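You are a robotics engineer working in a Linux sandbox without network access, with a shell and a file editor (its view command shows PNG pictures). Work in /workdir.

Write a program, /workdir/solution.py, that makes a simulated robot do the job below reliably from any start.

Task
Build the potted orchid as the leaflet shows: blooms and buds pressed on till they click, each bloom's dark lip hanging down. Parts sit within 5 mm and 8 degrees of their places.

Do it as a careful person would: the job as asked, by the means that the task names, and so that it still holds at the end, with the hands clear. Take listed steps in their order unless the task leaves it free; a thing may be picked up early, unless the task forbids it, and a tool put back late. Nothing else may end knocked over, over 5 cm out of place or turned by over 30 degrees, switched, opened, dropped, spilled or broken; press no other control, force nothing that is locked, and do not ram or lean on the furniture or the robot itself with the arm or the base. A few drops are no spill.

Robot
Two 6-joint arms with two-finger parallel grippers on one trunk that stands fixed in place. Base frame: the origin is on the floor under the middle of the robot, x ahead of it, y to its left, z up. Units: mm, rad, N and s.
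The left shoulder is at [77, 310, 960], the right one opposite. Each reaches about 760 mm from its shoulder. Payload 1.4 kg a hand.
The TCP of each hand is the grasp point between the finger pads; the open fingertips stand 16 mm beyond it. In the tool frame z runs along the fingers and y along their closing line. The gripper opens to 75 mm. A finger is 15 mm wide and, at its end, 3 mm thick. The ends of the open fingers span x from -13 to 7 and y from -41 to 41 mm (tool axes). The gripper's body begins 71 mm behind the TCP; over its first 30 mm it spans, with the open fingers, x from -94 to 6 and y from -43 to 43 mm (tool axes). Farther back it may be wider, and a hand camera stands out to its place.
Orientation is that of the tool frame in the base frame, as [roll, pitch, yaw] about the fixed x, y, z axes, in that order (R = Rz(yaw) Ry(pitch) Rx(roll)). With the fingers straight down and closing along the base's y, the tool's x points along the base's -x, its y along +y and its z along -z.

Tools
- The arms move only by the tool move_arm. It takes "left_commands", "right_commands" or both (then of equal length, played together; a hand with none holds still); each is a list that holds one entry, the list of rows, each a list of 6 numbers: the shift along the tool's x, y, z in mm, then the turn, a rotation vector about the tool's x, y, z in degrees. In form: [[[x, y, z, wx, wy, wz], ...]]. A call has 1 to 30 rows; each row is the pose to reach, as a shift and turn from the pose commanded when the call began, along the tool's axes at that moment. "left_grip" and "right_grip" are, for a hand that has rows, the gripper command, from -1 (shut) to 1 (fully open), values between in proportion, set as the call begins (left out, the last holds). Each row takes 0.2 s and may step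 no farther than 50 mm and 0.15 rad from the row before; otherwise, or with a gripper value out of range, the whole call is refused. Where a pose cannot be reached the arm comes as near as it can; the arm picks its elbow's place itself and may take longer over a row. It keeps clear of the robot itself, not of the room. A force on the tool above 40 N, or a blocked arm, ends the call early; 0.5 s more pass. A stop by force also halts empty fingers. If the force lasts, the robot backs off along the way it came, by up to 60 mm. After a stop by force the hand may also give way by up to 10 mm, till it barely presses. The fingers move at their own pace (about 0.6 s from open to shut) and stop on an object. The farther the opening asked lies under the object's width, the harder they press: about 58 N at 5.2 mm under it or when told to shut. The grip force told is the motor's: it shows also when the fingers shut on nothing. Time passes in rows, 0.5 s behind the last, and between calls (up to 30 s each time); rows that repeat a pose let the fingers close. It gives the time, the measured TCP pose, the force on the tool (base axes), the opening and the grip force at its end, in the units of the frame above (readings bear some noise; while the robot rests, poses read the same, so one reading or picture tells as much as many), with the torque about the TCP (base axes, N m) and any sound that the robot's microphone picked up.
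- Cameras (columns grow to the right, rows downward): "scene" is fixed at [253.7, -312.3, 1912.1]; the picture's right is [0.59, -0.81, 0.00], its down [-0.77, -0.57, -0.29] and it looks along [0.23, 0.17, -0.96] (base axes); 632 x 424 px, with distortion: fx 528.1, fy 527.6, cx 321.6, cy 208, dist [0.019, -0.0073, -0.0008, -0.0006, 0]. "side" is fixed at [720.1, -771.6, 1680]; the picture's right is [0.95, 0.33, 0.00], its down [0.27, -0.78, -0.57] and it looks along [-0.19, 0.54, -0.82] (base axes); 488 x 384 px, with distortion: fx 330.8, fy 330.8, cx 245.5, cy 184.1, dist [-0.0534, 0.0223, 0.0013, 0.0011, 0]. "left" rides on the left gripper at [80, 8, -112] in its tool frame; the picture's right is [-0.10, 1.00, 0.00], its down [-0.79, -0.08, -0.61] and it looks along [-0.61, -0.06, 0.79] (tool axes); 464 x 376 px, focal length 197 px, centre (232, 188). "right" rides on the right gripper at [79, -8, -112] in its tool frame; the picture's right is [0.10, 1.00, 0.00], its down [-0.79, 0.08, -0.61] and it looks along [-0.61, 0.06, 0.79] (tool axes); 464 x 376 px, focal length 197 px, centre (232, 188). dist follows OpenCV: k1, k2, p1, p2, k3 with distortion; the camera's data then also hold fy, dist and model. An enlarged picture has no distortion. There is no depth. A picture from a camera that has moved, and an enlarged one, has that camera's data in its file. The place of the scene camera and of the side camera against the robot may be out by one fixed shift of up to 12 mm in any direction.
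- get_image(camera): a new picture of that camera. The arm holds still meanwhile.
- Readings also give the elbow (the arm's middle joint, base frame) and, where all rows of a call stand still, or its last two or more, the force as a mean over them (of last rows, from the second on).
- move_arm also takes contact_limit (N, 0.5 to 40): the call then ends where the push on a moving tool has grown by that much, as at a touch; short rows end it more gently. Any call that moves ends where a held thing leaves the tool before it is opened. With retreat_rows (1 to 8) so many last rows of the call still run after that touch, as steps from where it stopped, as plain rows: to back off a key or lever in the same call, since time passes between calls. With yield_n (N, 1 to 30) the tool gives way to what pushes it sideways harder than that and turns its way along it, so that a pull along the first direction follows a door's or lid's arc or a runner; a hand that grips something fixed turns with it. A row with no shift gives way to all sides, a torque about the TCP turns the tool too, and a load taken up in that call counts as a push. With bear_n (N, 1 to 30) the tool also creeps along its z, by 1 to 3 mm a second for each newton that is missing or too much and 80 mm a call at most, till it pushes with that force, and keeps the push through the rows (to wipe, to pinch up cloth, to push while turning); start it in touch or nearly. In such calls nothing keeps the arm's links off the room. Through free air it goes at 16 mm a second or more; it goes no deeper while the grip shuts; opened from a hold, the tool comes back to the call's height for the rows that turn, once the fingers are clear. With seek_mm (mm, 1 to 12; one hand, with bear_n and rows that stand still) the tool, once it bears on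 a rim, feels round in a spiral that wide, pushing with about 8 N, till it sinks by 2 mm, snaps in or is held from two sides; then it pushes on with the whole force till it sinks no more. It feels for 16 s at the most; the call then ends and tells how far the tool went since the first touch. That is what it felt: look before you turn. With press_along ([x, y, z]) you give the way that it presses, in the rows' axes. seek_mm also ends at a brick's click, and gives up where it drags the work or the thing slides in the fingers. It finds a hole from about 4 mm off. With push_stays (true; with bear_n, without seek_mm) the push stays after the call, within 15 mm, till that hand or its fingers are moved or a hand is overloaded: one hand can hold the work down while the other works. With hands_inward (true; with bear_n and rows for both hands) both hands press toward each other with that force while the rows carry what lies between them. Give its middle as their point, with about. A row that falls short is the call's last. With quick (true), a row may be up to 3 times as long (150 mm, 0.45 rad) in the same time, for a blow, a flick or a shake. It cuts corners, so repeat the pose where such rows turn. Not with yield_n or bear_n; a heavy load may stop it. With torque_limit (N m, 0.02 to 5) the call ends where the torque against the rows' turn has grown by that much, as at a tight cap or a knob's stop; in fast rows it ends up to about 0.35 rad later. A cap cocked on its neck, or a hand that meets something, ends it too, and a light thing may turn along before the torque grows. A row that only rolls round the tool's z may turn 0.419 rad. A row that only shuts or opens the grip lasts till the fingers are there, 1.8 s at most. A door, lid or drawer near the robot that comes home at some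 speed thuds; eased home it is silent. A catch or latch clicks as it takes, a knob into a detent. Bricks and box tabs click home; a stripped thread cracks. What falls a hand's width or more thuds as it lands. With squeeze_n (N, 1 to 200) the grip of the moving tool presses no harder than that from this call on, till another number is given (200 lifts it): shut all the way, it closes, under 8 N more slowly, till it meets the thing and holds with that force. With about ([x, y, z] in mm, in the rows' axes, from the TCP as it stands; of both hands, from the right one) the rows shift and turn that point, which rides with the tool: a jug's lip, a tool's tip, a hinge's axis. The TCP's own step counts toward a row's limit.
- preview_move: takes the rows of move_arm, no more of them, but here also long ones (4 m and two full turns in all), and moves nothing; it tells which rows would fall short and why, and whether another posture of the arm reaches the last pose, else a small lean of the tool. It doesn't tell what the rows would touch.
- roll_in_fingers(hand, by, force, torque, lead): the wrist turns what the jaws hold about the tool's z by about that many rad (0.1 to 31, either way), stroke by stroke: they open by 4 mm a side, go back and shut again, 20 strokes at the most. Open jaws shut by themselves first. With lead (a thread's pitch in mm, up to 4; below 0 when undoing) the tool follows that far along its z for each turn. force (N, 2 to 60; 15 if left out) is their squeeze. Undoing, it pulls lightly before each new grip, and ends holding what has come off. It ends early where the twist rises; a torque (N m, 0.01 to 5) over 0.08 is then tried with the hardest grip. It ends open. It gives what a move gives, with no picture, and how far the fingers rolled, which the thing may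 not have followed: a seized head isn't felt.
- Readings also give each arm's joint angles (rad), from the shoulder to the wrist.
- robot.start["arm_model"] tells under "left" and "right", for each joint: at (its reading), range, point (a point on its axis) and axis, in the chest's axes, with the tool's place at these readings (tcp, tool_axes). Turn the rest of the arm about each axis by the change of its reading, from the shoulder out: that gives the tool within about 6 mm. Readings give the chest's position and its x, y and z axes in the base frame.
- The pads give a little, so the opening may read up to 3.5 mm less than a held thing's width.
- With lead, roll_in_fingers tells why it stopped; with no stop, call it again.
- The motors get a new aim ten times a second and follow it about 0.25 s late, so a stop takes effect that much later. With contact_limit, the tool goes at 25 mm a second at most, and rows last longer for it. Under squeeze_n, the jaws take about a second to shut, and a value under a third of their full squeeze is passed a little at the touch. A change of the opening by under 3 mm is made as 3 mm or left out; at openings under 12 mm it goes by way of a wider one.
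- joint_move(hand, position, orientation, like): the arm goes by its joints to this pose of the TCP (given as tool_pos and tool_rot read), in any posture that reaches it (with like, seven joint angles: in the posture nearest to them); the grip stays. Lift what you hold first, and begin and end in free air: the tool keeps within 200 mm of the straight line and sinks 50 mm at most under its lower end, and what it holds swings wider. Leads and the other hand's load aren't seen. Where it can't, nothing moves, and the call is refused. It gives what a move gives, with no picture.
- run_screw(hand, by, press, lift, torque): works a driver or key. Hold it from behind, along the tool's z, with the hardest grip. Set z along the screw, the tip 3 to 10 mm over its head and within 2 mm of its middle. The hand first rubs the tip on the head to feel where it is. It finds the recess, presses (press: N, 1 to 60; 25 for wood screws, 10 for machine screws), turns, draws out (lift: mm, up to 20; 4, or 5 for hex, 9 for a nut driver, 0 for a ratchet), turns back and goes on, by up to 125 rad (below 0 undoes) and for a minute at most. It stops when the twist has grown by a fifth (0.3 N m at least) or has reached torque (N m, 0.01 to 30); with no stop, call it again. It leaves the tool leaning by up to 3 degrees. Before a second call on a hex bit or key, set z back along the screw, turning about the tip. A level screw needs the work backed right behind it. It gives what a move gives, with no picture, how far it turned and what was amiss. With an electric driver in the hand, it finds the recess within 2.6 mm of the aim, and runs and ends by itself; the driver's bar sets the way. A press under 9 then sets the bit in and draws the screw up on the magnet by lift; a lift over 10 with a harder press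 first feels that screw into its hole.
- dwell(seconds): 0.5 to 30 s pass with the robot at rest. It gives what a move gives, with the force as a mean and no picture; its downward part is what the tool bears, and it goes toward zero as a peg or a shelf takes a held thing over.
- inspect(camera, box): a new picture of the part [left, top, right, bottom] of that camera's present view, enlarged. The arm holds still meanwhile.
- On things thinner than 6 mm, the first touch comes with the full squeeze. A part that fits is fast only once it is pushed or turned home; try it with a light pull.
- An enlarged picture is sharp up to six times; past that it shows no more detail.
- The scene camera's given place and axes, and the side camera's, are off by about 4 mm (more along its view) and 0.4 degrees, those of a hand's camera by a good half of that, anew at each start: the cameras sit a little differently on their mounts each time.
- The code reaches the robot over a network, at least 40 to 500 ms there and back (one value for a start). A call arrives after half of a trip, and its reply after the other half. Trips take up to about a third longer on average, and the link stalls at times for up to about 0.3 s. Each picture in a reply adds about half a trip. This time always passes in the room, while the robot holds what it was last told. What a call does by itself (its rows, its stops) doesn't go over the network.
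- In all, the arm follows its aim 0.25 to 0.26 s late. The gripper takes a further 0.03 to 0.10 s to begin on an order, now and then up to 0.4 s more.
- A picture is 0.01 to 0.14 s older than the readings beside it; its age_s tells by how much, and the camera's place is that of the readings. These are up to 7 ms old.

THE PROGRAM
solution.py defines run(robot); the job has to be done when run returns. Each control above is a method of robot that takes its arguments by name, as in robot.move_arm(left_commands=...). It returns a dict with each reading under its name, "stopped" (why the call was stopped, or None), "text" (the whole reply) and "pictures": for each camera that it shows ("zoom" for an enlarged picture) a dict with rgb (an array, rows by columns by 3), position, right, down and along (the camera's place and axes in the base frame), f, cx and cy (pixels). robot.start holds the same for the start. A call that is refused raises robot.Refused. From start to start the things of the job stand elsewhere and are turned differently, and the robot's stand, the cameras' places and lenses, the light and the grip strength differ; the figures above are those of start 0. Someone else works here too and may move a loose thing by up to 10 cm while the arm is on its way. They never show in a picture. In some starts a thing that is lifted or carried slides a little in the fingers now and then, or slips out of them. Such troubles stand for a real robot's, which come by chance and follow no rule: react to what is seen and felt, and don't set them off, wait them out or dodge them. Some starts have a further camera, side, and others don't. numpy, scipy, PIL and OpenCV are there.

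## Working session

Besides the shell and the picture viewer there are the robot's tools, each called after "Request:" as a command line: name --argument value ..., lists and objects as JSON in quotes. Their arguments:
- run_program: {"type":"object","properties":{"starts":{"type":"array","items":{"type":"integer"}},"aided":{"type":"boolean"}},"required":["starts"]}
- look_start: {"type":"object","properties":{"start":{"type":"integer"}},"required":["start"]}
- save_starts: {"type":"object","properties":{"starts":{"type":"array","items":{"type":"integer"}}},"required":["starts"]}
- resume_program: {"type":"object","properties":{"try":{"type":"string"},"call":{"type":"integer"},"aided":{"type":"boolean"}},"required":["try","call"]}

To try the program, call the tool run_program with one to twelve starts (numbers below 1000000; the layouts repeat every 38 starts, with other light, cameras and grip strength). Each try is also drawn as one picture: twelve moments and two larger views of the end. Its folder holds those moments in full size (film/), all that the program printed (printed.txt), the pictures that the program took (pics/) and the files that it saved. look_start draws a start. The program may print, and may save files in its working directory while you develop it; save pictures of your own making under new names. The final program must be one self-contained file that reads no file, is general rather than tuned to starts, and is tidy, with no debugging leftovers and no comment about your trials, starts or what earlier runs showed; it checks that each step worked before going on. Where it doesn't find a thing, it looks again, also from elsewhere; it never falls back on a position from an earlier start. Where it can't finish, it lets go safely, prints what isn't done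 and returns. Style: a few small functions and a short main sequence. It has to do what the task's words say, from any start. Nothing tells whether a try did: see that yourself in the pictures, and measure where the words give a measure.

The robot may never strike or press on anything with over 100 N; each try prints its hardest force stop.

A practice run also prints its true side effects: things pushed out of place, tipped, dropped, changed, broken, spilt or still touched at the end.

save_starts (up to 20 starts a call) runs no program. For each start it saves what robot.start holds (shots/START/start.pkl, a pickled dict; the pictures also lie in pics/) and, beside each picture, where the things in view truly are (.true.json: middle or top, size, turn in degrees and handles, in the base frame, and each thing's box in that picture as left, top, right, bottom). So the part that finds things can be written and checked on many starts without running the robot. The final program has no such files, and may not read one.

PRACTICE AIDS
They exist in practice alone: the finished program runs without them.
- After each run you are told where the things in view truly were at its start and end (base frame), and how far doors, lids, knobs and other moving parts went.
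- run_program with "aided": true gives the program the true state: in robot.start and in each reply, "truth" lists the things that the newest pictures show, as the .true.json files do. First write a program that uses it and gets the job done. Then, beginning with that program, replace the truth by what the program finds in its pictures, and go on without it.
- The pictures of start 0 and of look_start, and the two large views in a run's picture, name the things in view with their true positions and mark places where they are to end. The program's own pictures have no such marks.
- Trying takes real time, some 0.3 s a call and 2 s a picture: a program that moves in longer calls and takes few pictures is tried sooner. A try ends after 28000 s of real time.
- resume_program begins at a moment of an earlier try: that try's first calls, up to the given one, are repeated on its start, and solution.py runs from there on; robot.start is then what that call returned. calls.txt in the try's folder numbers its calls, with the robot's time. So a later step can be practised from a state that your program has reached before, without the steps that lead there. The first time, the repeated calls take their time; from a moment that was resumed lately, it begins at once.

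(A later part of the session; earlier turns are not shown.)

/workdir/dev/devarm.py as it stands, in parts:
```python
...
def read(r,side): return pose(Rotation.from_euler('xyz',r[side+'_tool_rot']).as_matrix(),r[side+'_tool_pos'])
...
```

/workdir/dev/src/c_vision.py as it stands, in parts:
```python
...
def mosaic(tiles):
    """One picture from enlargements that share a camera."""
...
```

```bash
cd /workdir && cat dev/src/c_vision.py dev/src/d_find.py
```

```text
# ---------------------------------------------------------------- fitting models to pictures

PIXEL_CENTRE = 0.5
EDGE_WEIGHT = 0.25


class View:
    """An undistorted picture, its camera, and maps of how well each pixel matches a colour."""

    def __init__(self, picture, white, camera=None):
        self.rgb = picture["rgb"].astype(np.float32) / np.float32(white)
        self.f, self.centre = picture["f"], np.array([picture["cx"], picture["cy"]]) - PIXEL_CENTRE
        axes = Rotation.from_matrix(np.c_[picture["right"], picture["down"], picture["along"]]).as_matrix()
        self.camera = pose(axes, picture["position"]) if camera is None else camera
        self.shape = self.rgb.shape[:2]
        self.hidden = np.zeros(self.shape, np.uint8)
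        self.maps, self.blur = {}, 1.0

    def project(self, points):
        c = apply(inv(self.camera), points)
        return c[..., :2] / np.maximum(c[..., 2:], 5.0) * self.f + self.centre

    def ray(self, pixels):
        p = (np.asarray(pixels, float) - self.centre) / self.f
        return unit(np.concatenate([p, np.ones_like(p[..., :1])], -1)) @ self.camera[:3, :3].T

    def at_height(self, pixels, z):
        ray, eye = self.ray(pixels), self.camera[:3, 3]
        return eye + ray * ((z - eye[2]) / ray[..., 2:])

    def scale(self, point):
        """Pixels per mm at a point."""
        return self.f / max(apply(inv(self.camera), point)[2], 20.0)

    def colour(self, name):
        if name not in self.maps:
            r, g, b = cv2.split(cv2.GaussianBlur(self.rgb, (0, 0), self.blur))
            self.maps[name] = np.clip(COLOURS[name](r, g, b), 0, 1).astype(np.float32)
        return self.maps[name]

    def crop(self, point, radius, density=np.inf):
        """The surroundings of a point, at no more than that many pixels per mm."""
        k = min(1.0, density / self.scale(point))
        half = int(radius * self.scale(point)) + 1
        corner = np.round(self.project(point)).astype(int) - half
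        move, size = np.float32(np.c_[np.eye(2), -corner]), (2 * half, 2 * half)
        part, n = copy.copy(self), max(int(2 * half * k), 4)
        part.rgb = cv2.resize(cv2.warpAffine(self.rgb, move, size), (n, n), interpolation=cv2.INTER_AREA)
        part.hidden = cv2.resize(cv2.warpAffine(self.hidden, move, size, borderValue=1), (n, n), interpolation=cv2.INTER_AREA)
        part.f, part.centre = self.f * n / size[0], (self.centre - corner + 0.5) * n / size[0] - 0.5
        part.shape, part.maps, part.blur = (n, n), {}, max(self.blur * k, 0.3)
        return part

    def paint(self, model, T, colour=None):
        """The silhouette of a model, or of its pieces of one colour."""
        image = np.zeros(self.shape, np.uint8)
        pixels = np.round(np.clip(self.project(apply(T, model.vertices)), -4000, 4000) * 16).astype(np.int32)
        for piece, name in model.pieces:
            if colour in (None, name):
                cv2.fillConvexPoly(image, cv2.convexHull(pixels[piece]), 1, shift=4)
        return image

    def hide(self, model, T, border=3):
        """Leave out what a model covers."""
        self.hidden |= grow(self.paint(model, T), border)

    def hide_balls(self, balls):
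        for centre, radius in zip(balls[:, :3], balls[:, 3]):
            if apply(inv(self.camera), centre)[2] > 1.3 * radius:
                cv2.circle(self.hidden, [int(v) for v in self.project(centre)], int(radius * self.scale(centre)) + 2, 1, -1)


def grow(mask, pixels):
    return cv2.dilate(mask, np.ones((2 * int(pixels) + 1,) * 2, np.uint8))


def grey_of(rgb):
    """The colour that this camera gives to grey things."""
    x = rgb[::4, ::4].reshape(-1, 3).astype(float)
    x = x[x.sum(1) > np.percentile(x.sum(1), 45)]
    grey = np.median(x, 0)
    for limit in (0.2, 0.1, 0.06):
        tint = np.ptp(x / grey, axis=1) / (x / grey).mean(1)
        grey = np.median(x[tint <= max(limit, np.percentile(tint, 10))], 0)
    return grey


def mosaic(tiles):
    """One picture from enlargements that share a camera."""
    f = max(t["f"] for t in tiles)
    spans = np.array([(np.array([(0, 0), t["rgb"].shape[1::-1]]) - [t["cx"], t["cy"]]) * f / t["f"] for t in tiles])
    low, high = spans[:, 0].min(0), spans[:, 1].max(0)
    rgb = np.zeros((*(high - low).astype(int)[::-1], 3), np.uint8)
    for t, span in zip(tiles, spans):
        k = f / t["f"]
        move = np.c_[np.eye(2) * k, span[0] - low + PIXEL_CENTRE * (k - 1)]
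        cv2.warpAffine(t["rgb"], move, rgb.shape[1::-1], rgb, borderMode=cv2.BORDER_TRANSPARENT)
    return dict(tiles[0], rgb=rgb, f=f, cx=-low[0], cy=-low[1])


def sample(image, pixels, outside=0):
    p = pixels.astype(np.float32).reshape(len(pixels), -1, 2)
    return cv2.remap(image, p[..., 0], p[..., 1], cv2.INTER_LINEAR, borderValue=outside).reshape(pixels.shape[:-1] + image.shape[2:])


def outline(view, model, T, spacing=5.0):
    """Points on the visible borders of a model's colours: vertex pairs and shares, outward normals, colours."""
    pixels = np.clip(view.project(apply(T, model.vertices)), -4000, 4000)
    found = []
    for colour in model.colours:
        hulls = [piece[cv2.convexHull(pixels[piece].astype(np.float32), returnPoints=False)[:, 0]]
                 for piece, name in model.pieces if name == colour]
        a, b = np.concatenate(hulls), np.concatenate([np.roll(h, -1) for h in hulls])
        step = pixels[b] - pixels[a]
        run = np.r_[0, np.cumsum(np.linalg.norm(step, axis=1))]
        at = np.arange(spacing / 2, run[-1], max(spacing, run[-1] / 6000))
        k = np.searchsorted(run, at) - 1
        share = (at - run[k]) / (run[k + 1] - run[k])
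        point, normal = pixels[a[k]] + step[k] * share[:, None], unit(step[k, ::-1] * [1, -1])
        if len(point):
            cover = view.paint(model, T, colour) | view.hidden
            for other in model.covers.get(colour, ()):
                cover |= view.paint(model, T, other)
            keep = (sample(cover, point + 2.2 * normal, 1) == 0) & (sample(view.hidden, point - 2 * normal, 1) == 0)
            found.append((a[k][keep], b[k][keep], share[keep], normal[keep], np.full(keep.sum(), colour)))
    return [np.concatenate(v) for v in zip(*found)] if found else [np.zeros(0, int)] * 5


def find_edges(view, points, normals, colours, reach):
    """How far along each normal the colour really ends (pixels), and how clearly."""
    steps = np.arange(-reach - 4, reach + 5, dtype=float)
    lines = points[:, None] + normals[:, None] * steps[:, None]
    value = np.zeros(lines.shape[:2], np.float32)
    for name in set(colours):
        value[colours == name] = sample(view.colour(name), lines[colours == name])
    drop = (value[:, :-8] + value[:, 1:-7] + value[:, 2:-6] - value[:, 6:-2] - value[:, 7:-1] - value[:, 8:]) / 3
    drop += 0.5 * (value[:, 3:-5] - value[:, 5:-3])
    blind = sample(view.hidden, lines, 1) > 0
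    drop[blind[:, :-8] | blind[:, 8:]] = 0
    best = np.argmax(drop * (1 - 0.4 * (steps[4:-4] / reach) ** 2), 1)
    rows = np.arange(len(points))
    near = best[:, None] + np.arange(9)
    rgb = sample(view.rgb, lines[rows[:, None], near])
    slope = np.maximum(np.einsum("nkc,nc->nk", np.diff(rgb, axis=1), rgb[:, 7] - rgb[:, 1]), 0) ** 2
    middle = slope @ (np.arange(8) - 3.5) / (slope.sum(1) + 1e-12)
    return steps[4:-4][best] + middle, drop[rows, best]


def fit(model, T, views, spread, reaches=(16, 10, 6, 4, 3, 3), prior=None):
    """Move a model onto its edges in the views.

    spread: how far the pose may differ from the prior, as a 6 x 6 information matrix in the model's frame.
    Returns the pose, the share of its outline that was found, and the information matrix of the result."""
    prior = T if prior is None else prior
    share, information = 0.0, spread
    for reach in reaches:
        terms = []
        for view in views:
            a, b, t, normal, colour = outline(view, model, T)
            if len(a) >= 8:
                local = model.vertices[a] + (model.vertices[b] - model.vertices[a]) * t[:, None]
                pixel = view.project(apply(T, local))
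                offset, clear = find_edges(view, pixel, normal, colour, reach)
                terms.append((view, local, normal, np.sum(pixel * normal, 1) + offset, clear > 0.3))
        if not terms:
            return T, 0.0, spread
        for _ in range(3):
            information, pull, hits = spread.copy(), spread @ twist(inv(T) @ prior), []
            for view, local, normal, target, seen in terms:
                M = inv(view.camera) @ T
                c = apply(M, local)
                miss = target - np.sum(view.project(apply(T, local)) * normal, 1)
                slope = (np.c_[normal, -np.sum(normal * c[:, :2], 1) / c[:, 2]] * (view.f / c[:, 2:])) @ M[:3, :3]
                jac = np.c_[slope, np.cross(local, slope)]
                weight = seen / (1 + (miss / max(reach / 3, 1.0)) ** 2) ** 2 * EDGE_WEIGHT
                information = information + jac.T @ (jac * weight[:, None])
                pull = pull + jac.T @ (miss * weight)
                hits.append(seen & (np.abs(miss) < max(1.5, 0.45 * view.scale(T[:3, 3]))))
            T = T @ untwist(np.linalg.solve(information, pull))
        share = np.concatenate(hits).mean()
    return T, share, information


def leeway(T, mm, degrees, about=(0, 0, 0)):
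    """Information matrix, in the frame T, of a point of it known to mm and a turn known to degrees (base axes)."""
    to_base = np.kron(np.eye(2), T[:3, :3])
    to_base[:3, 3:] = T[:3, :3] @ np.cross(np.eye(3), about).T
    sigma = np.r_[np.broadcast_to(mm, 3), np.radians(np.broadcast_to(degrees, 3))]
    return to_base.T @ np.diag(sigma ** -2.0) @ to_base


def slide(view, model, T, reach_mm, twists=(0,)):
    """The pose whose silhouette matches best among those shifted across the line of sight and turned about it."""
    middle = apply(T, model.middle)
    sight, scale = unit(middle - view.camera[:3, 3]), view.scale(middle)
    k = min(1.0, 1.2 / scale)
    pad = int(reach_mm * scale * k) + 2

    def small(image):
        return cv2.resize(image.astype(np.float32), None, fx=k, fy=k, interpolation=cv2.INTER_AREA)

    seen = {c: cv2.copyMakeBorder(small(np.where(view.hidden, 0, view.colour(c) - 0.3)), pad, pad, pad, pad, cv2.BORDER_CONSTANT, value=0)
            for c in model.colours}
    far = np.hypot(*np.mgrid[-pad:pad + 1, -pad:pad + 1]) / pad
    best = (-np.inf, T)
    for degrees in twists:
        U = shift(*middle) @ turn(sight, degrees) @ shift(*-middle) @ T
        total = 0
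        for c in model.colours:
            mask = small(view.paint(model, U, c))
            ring = cv2.dilate(mask, np.ones((5, 5), np.uint8)) - mask
            total = total + cv2.matchTemplate(seen[c], mask - 0.5 * ring, cv2.TM_CCORR) / np.sqrt(mask.sum() + 20)
        total = total * (1 - 0.2 * far ** 2)
        row, col = np.unravel_index(np.argmax(total), total.shape)
        if total[row, col] > best[0]:
            ray = view.ray(view.project(middle) + (np.array([col, row]) - pad) / k)
            eye, swing = view.camera[:3, 3], np.cross(sight, ray)
            best = (total[row, col], shift(*eye) @ untwist(np.r_[0, 0, 0, swing]) @ shift(*-eye) @ U)
    return best[1]


# ---------------------------------------------------------------- finding the things on the table

def leaning(*degrees):
    return [np.array([-np.sin(a), 0, np.cos(a)]) for a in np.radians(degrees)]


RESTS = {  # the ways in which a thing can lie: which of its own directions is up
    "long leaf": leaning(3, 10, 18, 28) + [(0, 0.98, 0.18), (0, -0.98, 0.18), (0.21, 0, -0.98)],
    "short leaf": leaning(3, 12, 27, 42) + [(0.08, 0.99, 0.13), (0.08, -0.99, 0.13), (0.55, 0, -0.83)],
    "bloom": [Z] + [(0.57 * np.cos(a), 0.57 * np.sin(a), 0.82) for a in np.radians(range(30, 360, 60))],
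    "bud": [(0.985, 0, 0.17), Z], "tall spike": [Z, -Z], "short spike": [Z, -Z]}
COUNTS = {"pot": 1, "rack": 1, "board": 2, "pad": 2, "bloom": 11, "bud": 2, "long leaf": 2, "short leaf": 2, "tall spike": 1, "short spike": 1}
SEARCH = {  # for each colour: the least area of a patch (mm2), pixels per mm and step (degrees) of the search
    "soil": (2500, 0.5, 6), "wood": (3000, 0.25, 4), "petal": (250, 0.9, 15), "stem": (150, 0.4, 4), "leaf": (80, 0.5, 10), "bud": (80, 1.2, 20)}
FIXTURES = ("rack", "board", "pad")


class Thing:
    def __init__(self, kind, T):
        self.kind, self.model, self.T, self.built = kind, MODELS[kind], T, False

    @property
    def middle(self):
        return apply(self.T, self.model.middle)


def level(up, yaw=0.0):
    """The turn that brings a thing's own direction up to the vertical."""
    up = unit(up)
    return turn(Z, yaw) @ (turn(np.cross(up, Z), angle(up, Z)) if up[2] > -0.9999 else turn(Y, 180))


def ground(things, points):
    """The height of the table, or of what lies flat on it, under points."""
    height = np.full(len(points), TABLE)
    for thing in things:
        if thing.kind in FIXTURES:
            size = thing.model.vertices.max(0)
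            over = (np.abs(apply(inv(thing.T), points)[:, :2]) < size[:2]).all(1)
            height[over] = np.maximum(height[over], TABLE + size[2])
    return height


def settle(kind, T, things):
    """The pose lowered or raised until the thing rests on what is under it."""
    points = apply(T, MODELS[kind].vertices)
    if kind == "pot" or kind in FIXTURES:
        return shift(z=TABLE - T[2, 3]) @ T
    if "leaf" in kind and T[2, 2] > 0.995:
        return shift(z=TABLE + 1.5 - T[2, 3]) @ T
    if "leaf" in kind:
        points = points[(np.abs(points[:, 2] - points[:, 2].min()) < 4)]
        return shift(z=np.min(ground(things, points) - points[:, 2].min())) @ T
    return shift(z=np.max(ground(things, points.mean(0)[None])) - points[:, 2].min()) @ T


def along_sight(view, kind, T, things):
    """The resting pose that looks the same from this camera."""
    for _ in range(3):
        middle = apply(T, MODELS[kind].middle)
        T = shift(*view.at_height(view.project(middle), apply(settle(kind, T, things), MODELS[kind].middle)[2]) - middle) @ T
    return T


def guesses(view, kinds, point, reach):
    """Resting poses near a point, best first, by how much of a colour their silhouettes explain."""
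    colour = MODELS[kinds[0]].colours[0]
    density, step = SEARCH[colour][1:]
    radius = max(MODELS[k].radius for k in kinds) + 6
    wide, stencil = view.crop(point, radius + reach, density), view.crop(point, radius, density)
    evidence = np.where(wide.hidden, 0, 2 * wide.colour(colour) - 0.9).astype(np.float32)
    if colour == "wood":
        evidence[(evidence < 0) & ((np.ptp(wide.rgb, axis=2) > 0.2) | (wide.rgb.mean(2) > 1.4))] = 0
    mark = {"soil": "slot", "petal": "lip"}.get(colour)
    marked = mark and np.where(wide.hidden, 0, 2 * wide.colour(mark) - 0.9).astype(np.float32)
    found = []
    for kind in kinds:
        model = MODELS[kind]
        for up in RESTS.get(kind, [Z]):
            best = (-np.inf,)
            for yaw in range(0, 360 if kind in RESTS else 180, step):
                T = shift(*point) @ level(up, yaw) @ shift(*-model.middle)
                mask = stencil.paint(model, T, colour).astype(np.float32)
                score = cv2.matchTemplate(evidence, mask - 0.35 * (grow(mask, 2) - mask), cv2.TM_CCORR)
                if mark:
                    score += 4 * cv2.matchTemplate(marked, stencil.paint(model, T, mark).astype(np.float32), cv2.TM_CCORR)
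                if score.max() > best[0]:
                    pixel = np.unravel_index(score.argmax(), score.shape)[::-1] + stencil.project(point)
                    best = (score.max(), kind, shift(*wide.at_height(pixel, point[2]) - point) @ T)
            found.append(best)
    return sorted(found, key=lambda guess: -guess[0])


def blobs(view, colour):
    """Where on the table a colour is seen: area, middle and radius of each patch (mm), largest first."""
    mask = ((view.colour(colour) > 0.4) & (view.hidden == 0)).astype(np.uint8)
    _, _, stats, centres = cv2.connectedComponentsWithStats(cv2.morphologyEx(mask, cv2.MORPH_CLOSE, np.ones((3, 3))))
    found = []
    for (x, y, w, h, area), centre in zip(stats[1:], centres[1:]):
        if area > 15 and view.ray(centre)[2] < -0.2:
            point = view.at_height((x + w / 2, y + h / 2), TABLE + (SOIL if colour == "soil" else 15))
            if 170 < point[0] < 950 and abs(point[1]) < 680:
                found.append((area / view.scale(point) ** 2, point, max(w, h) / 2 / view.scale(point)))
    return sorted(found, key=lambda blob: -blob[0])


def recognise(view, kinds, point, reach, things):
    """The thing of these kinds that lies near a point, and the share of its outline that is seen where it should be."""
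    ranked, options = guesses(view, kinds, point, reach), []
    for score, kind, T in ranked[:3]:
        if score > max(0.7 * ranked[0][0], 0):
            model, T = MODELS[kind], along_sight(view, kind, T, things)
            if kind in FIXTURES:
                return score * 4 / view.crop(point, model.radius, SEARCH["wood"][1]).paint(model, T).sum() / 3, Thing(kind, T)
            part, tilt = view.crop(apply(T, model.middle), model.radius + 15, 3), 5 if kind in RESTS else 0.1
            T, share, _ = fit(model, T, [part], leeway(T, (8, 8, tilt / 2), (tilt, tilt, 10), model.middle), (8, 6, 4, 3, 3))
            options.append((share * (1 + score / ranked[0][0]) / 2, Thing(kind, T)))
    return max(options, key=lambda option: option[0], default=(0, None))


def find_colour(view, colour, things):
    """Add the things of one colour that a view shows and that are still missing; they are then left out of the view."""
    tried = []
    while len(tried) < 8:
        kinds = [k for k, n in COUNTS.items() if MODELS[k].colours[0] == colour and sum(t.kind == k for t in things) < n]
        fresh = [(point, radius) for area, point, radius in blobs(view, colour)
                 if area > SEARCH[colour][0] and all(np.linalg.norm(point - p) > 3 for p in tried)]
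        if not fresh or not kinds:
            return
        point, radius = fresh[0]
        size = max(MODELS[k].radius for k in kinds)
        share, thing = recognise(view, kinds, point, np.clip(max(radius - 0.4 * size, size - radius), 10, 250), things)
        if share > 0.5:
            things.append(thing)
            thing.share = share
            view.hide(thing.model, thing.T, 1.5 * view.scale(point))
        else:
            tried.append(point)


def find_things(view, things):
    """Add what is missing from a list of things."""
    for thing in things:
        if thing.kind not in FIXTURES:
            view.hide(thing.model, thing.T, (15 if thing.kind == "leaflet" else 3) * view.scale(thing.middle))
    for colour in SEARCH:
        if colour == "wood":
            flat = copy.copy(view)
            flat.hidden = view.hidden.copy()
            for thing in things:
                if thing.kind in FIXTURES:
                    flat.hide(thing.model, thing.T)
        find_colour(flat if colour == "wood" else view, colour, things)


def find_leaflet(view):
    """The leaflet's pose, by its fine print on a light ground."""
    part = view.crop(np.array([800, 0, 850.0]), 520, 0.9)
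    grey = part.rgb.mean(2)
    paper = cv2.morphologyEx(grey, cv2.MORPH_CLOSE, np.ones((7, 7)))
    plain = np.ptp(part.rgb, axis=2) < 0.25 * paper
    ink = ((paper - grey > 0.1 * paper) & (paper > 0.7) & plain & (part.hidden == 0)).astype(np.float32)
    printed = cv2.morphologyEx(ink, cv2.MORPH_CLOSE, np.ones((45, 45)))
    evidence = cv2.GaussianBlur(np.where(part.hidden, 0, 2 * printed - 0.6).astype(np.float32), (0, 0), 4)
    face = np.array([(0.504 * h, y, 0.864 * h) for h in np.linspace(14, 283, 11) for y in np.linspace(-196, 196, 15)])
    best = np.array([780, 0, 0.0])
    for spans in ((240, 260, 48), (30, 36, 8), (8, 8, 2)):
        trials = best + box(*[np.linspace(-s, s, 15) for s in spans])
        turned = face[:, 0] + 1j * face[:, 1]
        flat = turned * np.exp(1j * np.radians(trials[:, 2:])) + trials[:, :1] + 1j * trials[:, 1:2]
        points = np.stack([flat.real, flat.imag, TABLE + face[:, 2] + 0 * flat.real], -1)
        best = trials[sample(evidence, part.project(points.reshape(-1, 3)).reshape(len(trials), -1, 2)).sum(1).argmax()]
    return Thing("leaflet", shift(best[0], best[1], TABLE) @ turn(Z, best[2]))
```

```bash
cd /workdir && cat dev/devarm.py dev/common.py dev/mock.py dev/t2.py dev/e7.py dev/armerr.py
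```

```text
import pickle,time
np.set_printoptions(precision=3,suppress=True,linewidth=200)
def read(r,side): return pose(Rotation.from_euler('xyz',r[side+'_tool_rot']).as_matrix(),r[side+'_tool_pos'])
def cam_of(p): return pose(np.c_[p['right'],p['down'],p['along']],p['position'])
def toolpose(P,az,el,d=0,roll=0):
    az=np.radians(az); el=np.radians(el)
    z=np.array([np.cos(az)*np.cos(el),np.sin(az)*np.cos(el),-np.sin(el)])
    x=np.array([-np.cos(az)*np.sin(el),-np.sin(az)*np.sin(el),-np.cos(el)])
    return frame(z,x,np.array(P)-z*d)@turn(Z,roll)
class DArm:
    def __init__(s,robot,side,start=None):
        s.robot=robot;s.side=side;s.r=robot.start;s.cmd=read(s.r,side); s.K=Kinematics(start or robot.start,side)
    def ok(s,T): return s.K.inverse(T)[1][0]>0.03
    def rows(s,Ts,grip=None,**k):
        for i in range(0,len(Ts),30):
            rows=[twist(inv(s.cmd)@T)*[1,1,1,*[180/np.pi]*3] for T in Ts[i:i+30]]
            k[s.side+'_commands']=[np.array(rows).tolist()]
            if grip is not None: k[s.side+'_grip']=grip
            s.r=s.robot.move_arm(**k); s.cmd=Ts[i:i+30][-1].copy()
            if s.r['stopped']: print('STOP',s.r['stopped'])
            last=s.r['text'].split('\n')[-1]
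            if not last.startswith('chest'): print('TXT',last)
        return s.r
    def go(s,T,grip=None,hold=2,line=False,step=40,**k):
        d,a=gap(s.cmd,T)
        if line:
            n=int(max(1,np.ceil(d/step),np.ceil(a/7))); v=twist(inv(s.cmd)@T)
            Ts=[s.cmd@untwist(v*i/n) for i in range(1,n+1)]
        else:
            q0=s.K.inverse(s.cmd)[0][0]; q1=s.K.inverse(T)[0][0]
            n=1
            while True:
                Ts=s.K.chain(np.linspace(q0,q1,n+1))[0]
                g=np.array([gap(Ts[i],Ts[i+1]) for i in range(n)]).max(0)
                if g[0]<step and g[1]<7.5: break
                n+=1
            Ts=list(Ts[1:-1])+[T]
        return s.rows(Ts+[T]*hold,grip,**k)
    def over(s,T,z=930,**k):
        for U in (s.cmd.copy(),T.copy()):
            while U[2,3]<z:
                V=shift(z=10)@U
                if not s.ok(V): break
                U=V
            s.go(U,hold=0)
        return s.go(T,**k)
    @property
    def T(s): return read(s.r,s.side)
    def shoot(s,P,half,log=None,tag=None):
        T=s.T; p=s.robot.start['pictures'].get(s.side)
        C=T@s.mount
        c=apply(inv(C),P); u=232+197.2*c[0]/c[2]; v=188+197.2*c[1]/c[2]; h=min(187,max(31,half*197.2/c[2]))
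        u=np.clip(u,h*1.23,464-h*1.23); v=np.clip(v,h,376-h)
        p=s.robot.inspect(camera=s.side,box=[int(u-h*1.23),int(v-h),int(u+h*1.23),int(v+h)])['pictures']['zoom']
        if log is not None: log.append(dict(tag=tag,side=s.side,pic=p,T=T,cmd=s.cmd.copy(),q=s.r[s.side+'_joint angles'],width=s.r[s.side+'_width']))
        return p
def arms(robot):
    A={s:DArm(robot,s) for s in SIDES}
    for s,a in A.items(): a.mount=inv(a.T)@cam_of(robot.start['pictures'][s])
    return A
import glob,pickle,json,sys,time
for f in sorted(glob.glob('/workdir/dev/src/*.py')): exec(compile(open(f).read(),f,'exec'))
from PIL import Image
np.set_printoptions(precision=2,suppress=True,linewidth=200)
def loadpic(path):
    p=json.load(open(path[:-4]+'.json')); p['rgb']=np.array(Image.open(path).convert('RGB')); return p
def draw(view,model,T,img=None,col=(255,255,0),up=1):
    if img is None: img=np.clip(view.rgb*170,0,255).astype(np.uint8).copy(); img=cv2.resize(img,None,fx=up,fy=up,interpolation=cv2.INTER_CUBIC)
    a,b,t,n,c=outline(view,model,T,3)
    if len(a):
      for p in view.project(apply(T,model.vertices[a]+(model.vertices[b]-model.vertices[a])*t[:,None])):
        x,y=np.round((p+.5)*up-.5).astype(int)
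        if 0<=x<img.shape[1] and 0<=y<img.shape[0]: img[y,x]=col
    return img
def sheet(imgs,out,cols=4,scale=1):
    if scale!=1: imgs=[cv2.resize(i,None,fx=scale,fy=scale,interpolation=cv2.INTER_AREA) for i in imgs]
    h=max(i.shape[0] for i in imgs);w=max(i.shape[1] for i in imgs); rows=(len(imgs)+cols-1)//cols
    M=np.zeros((h*rows,w*cols,3),np.uint8)
    for k,i in enumerate(imgs): M[(k//cols)*h:(k//cols)*h+i.shape[0],(k%cols)*w:(k%cols)*w+i.shape[1]]=i
    Image.fromarray(M).save(out)
def label(img,t):
    cv2.putText(img,str(t),(3,14),cv2.FONT_HERSHEY_SIMPLEX,0.5,(255,255,0),1); return img
def greywhite(rgb):
    x=rgb.reshape(-1,3).astype(float); s=x.sum(1); k=(s>np.percentile(s,50))&((x.max(1)-x.min(1))<0.25*x.max(1))
    return np.median(x[k],0) if k.sum()>50 else np.full(3,130.)
def bundle(make,params,obs,sig,rounds=(6,4,3,3),spreads=None,verbose=True):
    """obs: list of dict(views=[...],T=pose,spread=info,prior=pose). Refines shape params and the poses."""
    params=np.array(params,float); p0=params.copy(); n=len(params)
    for reach in rounds:
        cache={}
        def shape(arg):
            if arg not in cache:
                mk=make if arg is None else lambda p:make(p,arg)
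                m=mk(params); cache[arg]=m,np.stack([(mk(params+np.eye(n)[k]*1e-3).vertices-m.vertices)/1e-3 for k in range(n)],-1)
            return cache[arg]
        H=np.diag(np.asarray(sig,float)**-2.0*np.ones(n)); g=H@(p0-params); R=[]
        for o in obs:
            m,dV=shape(o.get('arg'))
            o['T'],o['share'],_=fit(m,o['T'],o['views'],o['spread'],(reach,reach),o.get('prior'))
            T=o['T']; A=np.zeros((6+n,6+n)); A[:6,:6]=o['spread']; bb=np.zeros(6+n)
            if o.get('prior') is not None: bb[:6]=o['spread']@twist(inv(T)@o['prior'])
            for view in o['views']:
                a,b,t,normal,colour=outline(view,m,T,3.0)
                if len(a)<8: continue
                local=m.vertices[a]+(m.vertices[b]-m.vertices[a])*t[:,None]
                miss,clear=find_edges(view,view.project(apply(T,local)),normal,colour,reach)
                M=inv(view.camera)@T; c=apply(M,local)
                slope=(np.c_[normal,-np.sum(normal*c[:,:2],1)/c[:,2]]*(view.f/c[:,2:]))@M[:3,:3]
                d=dV[a]+(dV[b]-dV[a])*t[:,None,None]
                Jm=np.c_[slope,np.cross(local,slope),np.einsum('nc,nck->nk',slope,d)]
                w=(clear>0.3)/(1+(miss/max(reach/2.5,1))**2)**2*0.25
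                A+=Jm.T@(Jm*w[:,None]); bb+=Jm.T@(miss*w); R.append(np.abs(miss[clear>0.3]))
            S=A[6:,:6]@np.linalg.inv(A[:6,:6]); H+=A[6:,6:]-S@A[:6,6:]; g+=bb[6:]-S@bb[:6]
        params+=np.linalg.solve(H,g)
        if verbose: print('reach',reach,'median miss px',np.median(np.concatenate(R)).round(3),'share',np.mean([o['share'] for o in obs]).round(3))
    return params,np.sqrt(np.diag(np.linalg.inv(H)))
"""Kinematic dry run of an experiment: python dev/mock.py START"""
import sys,pickle,runpy,os,copy,numpy as np
from scipy.spatial.transform import Rotation
g=runpy.run_path('/workdir/solution.py'); globals().update({k:v for k,v in g.items() if not k.startswith('__')})
class Mock:
    class Refused(Exception): pass
    def __init__(s,n):
        s.start=pickle.load(open(f'/workdir/shots/{n}/start.pkl','rb')); s.K={d:Kinematics(s.start,d) for d in SIDES}; s.n=0
        s.T={d:pose(Rotation.from_euler('xyz',s.start[d+'_tool_rot']).as_matrix(),s.start[d+'_tool_pos']) for d in SIDES}
    def r(s,pics={}):
        r={k:v for k,v in s.start.items()}; r['pictures']=pics; r['text']='chest'; s.n+=1
        for d in SIDES:
            r[d+'_tool_pos']=s.T[d][:3,3].tolist(); r[d+'_tool_rot']=Rotation.from_matrix(s.T[d][:3,:3]).as_euler('xyz').tolist()
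            r[d+'_joint angles']=np.insert(s.K[d].inverse(s.T[d])[0][0],2,0).tolist()
        return r
    def move_arm(s,**k):
        for d in SIDES:
            if d+'_commands' in k:
                rows=np.array(k[d+'_commands'][0]); assert len(rows)<=30; T0=P=s.T[d]; m=3 if k.get('quick') else 1
                for row in rows:
                    T=T0@untwist(row*[1,1,1,*[np.pi/180]*3]); a,b=gap(P,T)
                    if a>50*m or b>8.59*m: raise s.Refused(f'step {a} {b}')
                    if s.K[d].inverse(T)[1][0]<0: print('unreachable',d,T[:3,3])
                    P=T
                s.T[d]=P
        return s.r()
    def dwell(s,**k): return s.r()
    def get_image(s,camera): return s.r({camera:s.start['pictures'][camera]})
    def inspect(s,camera,box):
        h,w=s.start['pictures'][camera]['rgb'].shape[:2]; assert 0<=box[0]<box[2]<=w and 0<=box[1]<box[3]<=h,box
        return s.r({'zoom':s.start['pictures'][camera]})
os.chdir('/tmp'); m=Mock(sys.argv[1]); g['run'](m); print('ok',m.n,'calls')
exec(open('/workdir/dev/common.py').read())
ims=[]
for s in map(int,sys.argv[1:]):
    f=sorted(glob.glob(f'/workdir/runs/01[34]_start{s}/log.pkl'))[0]
    o=pickle.load(open(f,'rb')); t0=time.time()
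    p=mosaic(o['tiles']); v=View(p,grey_of(p['rgb'])); things=[find_leaflet(v)]; v.hide(things[0].model,things[0].T); ts=[time.time()-t0]
    t0=time.time(); find_things(v,things); ts.append(time.time()-t0)
    print(s,np.round(ts,1),grey_of(p['rgb']),things[0].T[:2,3])
    print('   ',{k:[round(float(t.share),2) for t in things if t.kind==k] for k in MODELS if k!='leaflet'})
    TT={}
    for c in ['scene','side','left','right']:
        for u in json.load(open(f'/workdir/shots/{s}/pics/000_{c}.true.json'))['things']: TT[tuple(u['centre'])]=u
    bad=[]
    for c,u in TT.items():
        t=min([t for t in things if t.kind.split()[-1] in u['name'] and t.kind.split()[0] in u['name']],key=lambda t:np.linalg.norm(t.middle-c),default=None)
        if t is None or np.linalg.norm(t.middle-c)>25 or abs(angle(t.T[:3,2],Z)-u['tilt'])>6 or abs(t.middle[2]-c[2])>3: bad.append((u['name'],c,u['tilt'],t and (t.middle.round(),round(angle(t.T[:3,2],Z)))))
    for b in bad: print('      BAD',b)
    v.hidden[:]=0; img=p['rgb'].copy()
    for t in things:
        if t.kind=='leaflet':
            for i in t.model.pieces: cv2.polylines(img,[cv2.convexHull(v.project(apply(t.T,t.model.vertices)).astype(np.int32))],True,(255,0,0),2)
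        else:
            m=v.paint(t.model,t.T); img[(grow(m,2)-grow(m,1))>0]=(255,255,0) if t.kind not in FIXTURES else (0,255,255)
            cv2.putText(img,t.kind[:7]+' %d'%angle(t.T[:3,2],Z),tuple(int(a) for a in v.project(t.middle)+20),0,.8,(255,255,255),2)
    ims.append(label(img,s))
sheet(ims,'/workdir/pics/a.png',3,0.34)
def run(robot):
    A=arms(robot); out={}
    for a in A.values():
        a.go(shift(z=60)@a.cmd,hold=0)
        a.go(a.K.forward(np.array([-0.6,-0.9,2.3,1.1,1.57,0])))
    h,w=robot.start['pictures']['scene']['rgb'].shape[:2]
    out['tiles']=[robot.inspect(camera='scene',box=[round(i*w/3),round(j*h/3),round((i+1)*w/3),round((j+1)*h/3)])['pictures']['zoom'] for j in range(3) for i in range(3)]
    out['scene']=robot.get_image(camera='scene')['pictures']['scene']; out['read']={k:v for k,v in a.r.items() if k!='pictures'}
    pickle.dump(out,open('log.pkl','wb'))
exec(open('/workdir/dev/common.py').read())
from scipy.optimize import least_squares
D=pickle.load(open('/workdir/dev/armerr5.pkl','rb')); st=pickle.load(open('/workdir/shots/5/start.pkl','rb'))
for side in SIDES:
    K=Kinematics(st,side); d=[x for x in D if x[0]==side]
    Q=K.inverse(np.array([x[1] for x in d]))[0]; QC=K.inverse(np.array([x[3] for x in d]))[0]
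    print(side,'mounts',np.array([(inv(x[1])@x[4])[:3,3] for x in d[:4]]))
    E=np.array([np.r_[(x[2]-x[1])[:3,3],np.degrees(x[1][:3,:3]@twist(inv(x[1])@x[2])[3:])] for x in d])
    print('raw mean',E.mean(0),'sd',E.std(0))
    Tq,P,A=K.chain(Q)
    # gravity torque per joint from point masses
    com=[(P[:,1]+P[:,2])/2,(P[:,2]+P[:,3])/2,P[:,4],apply(Tq,np.array([[-44,0,-110.]]))[:,0]]; mass=[1.5,1.0,0.5,0.8]; first=[1,2,3,5]
    G=np.zeros((len(d),6))
    for c,ms,fi in zip(com,mass,first):
        for j in range(fi+1): G[:,j]+=np.sum(np.cross(c-P[:,j],[0,0,-9.81e-3*ms])*A[:,j],1)
    def res(p,mode):
        dq=p[:6]+0*Q
        if 'g' in mode: dq=dq+G*p[18:24]
        if 'b' in mode: dq=dq+np.sign(QC-Q)*p[24:30]
        if 'c' in mode: dq=dq+np.sign(G)*p[30:36]
        T=untwist(p[12:18]*('w' in mode))@K.chain(Q+dq)[0]@untwist(p[6:12])
        r=np.array([twist(inv(t)@x[2]) for t,x in zip(T,d)])*[1,1,1,150,150,150]
        return np.r_[r.ravel(),p*1e-2]
    for mode in ('','w','wg','wgb','wgbc'):
        s=least_squares(res,np.zeros(36),args=(mode,)); r=s.fun[:-36].reshape(-1,6)
        print(mode,'rms mm',r[:,:3].std(0),'deg',np.degrees(r[:,3:].std(0)/150))
        print('   off',np.degrees(s.x[:6]),'mount',s.x[6:9],np.degrees(s.x[9:12]),'world',s.x[12:15],np.degrees(s.x[15:18]))
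        if mode=='wgbc': print('   g',np.degrees(s.x[18:24]),'b',np.degrees(s.x[24:30]),'c',np.degrees(s.x[30:36]))
```

View /workdir/start0/pics/000_scene.png

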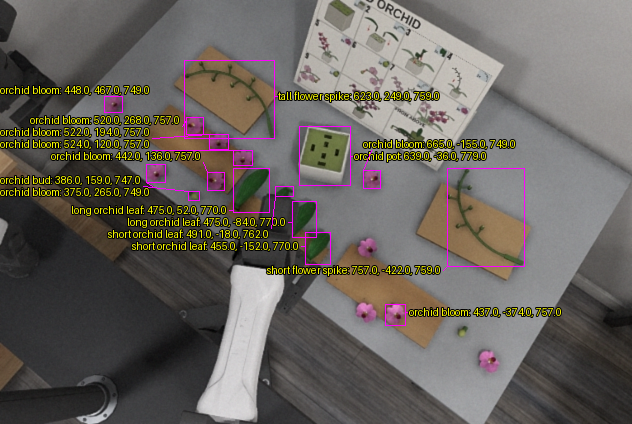

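```bash
cd /workdir && ls pics | head -50; ls runs; ls runs/002*/ runs/002*/pics | head -40
```

```text
a.png
b.png
c.png
g.png
long.png
short.png
tall.png
002_start0
003_start0
004_start0
004_start5
005_start0
006_start5
007_start5
008_start1
008_start2
009_start2
010_start2
010_start5
011_start2
011_start5
012_start2
012_start5
013_start0
013_start1
013_start10
013_start2
013_start3
013_start4
013_start6
013_start7
013_start8
013_start9
runs/002_start0/:
calls.txt
film
film.png
pics
printed.txt
solution.py

runs/002_start0/pics:
000_left.json
000_left.png
000_right.json
000_right.png
000_scene.json
000_scene.png
000_side.json
000_side.png
001_zoom.json
001_zoom.png
002_zoom.json
002_zoom.png
003_zoom.json
003_zoom.png
004_zoom.json
004_zoom.png
005_zoom.json
005_zoom.png
006_zoom.json
006_zoom.png
007_zoom.json
007_zoom.png
008_zoom.json
008_zoom.png
009_zoom.json
009_zoom.png
010_zoom.json
010_zoom.png
011_zoom.json
011_zoom.png
013_zoom.json
```

```bash
cd /workdir && python -W ignore -c "
exec(open('dev/common.py').read())
o=pickle.load(open(glob.glob('runs/013_start6/log.pkl')[0],'rb'))
p=mosaic(o['tiles']); Image.fromarray(p['rgb']).save('pics/a.png'); print(p['rgb'].shape)
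"; ls runs/002_start0/pics runs/003_start0/pics | tr '\n' ' '
```

```text
(1268, 1895, 3)
runs/002_start0/pics: 000_left.json 000_left.png 000_right.json 000_right.png 000_scene.json 000_scene.png 000_side.json 000_side.png 001_zoom.json 001_zoom.png 002_zoom.json 002_zoom.png 003_zoom.json 003_zoom.png 004_zoom.json 004_zoom.png 005_zoom.json 005_zoom.png 006_zoom.json 006_zoom.png 007_zoom.json 007_zoom.png 008_zoom.json 008_zoom.png 009_zoom.json 009_zoom.png 010_zoom.json 010_zoom.png 011_zoom.json 011_zoom.png 013_zoom.json 013_zoom.png 014_zoom.json 014_zoom.png 015_zoom.json 015_zoom.png 016_zoom.json 016_zoom.png  runs/003_start0/pics: 000_left.json 000_left.png 000_right.json 000_right.png 000_scene.json 000_scene.png 000_side.json 000_side.png 005_right.json 005_right.png 006_zoom.json 006_zoom.png 
```

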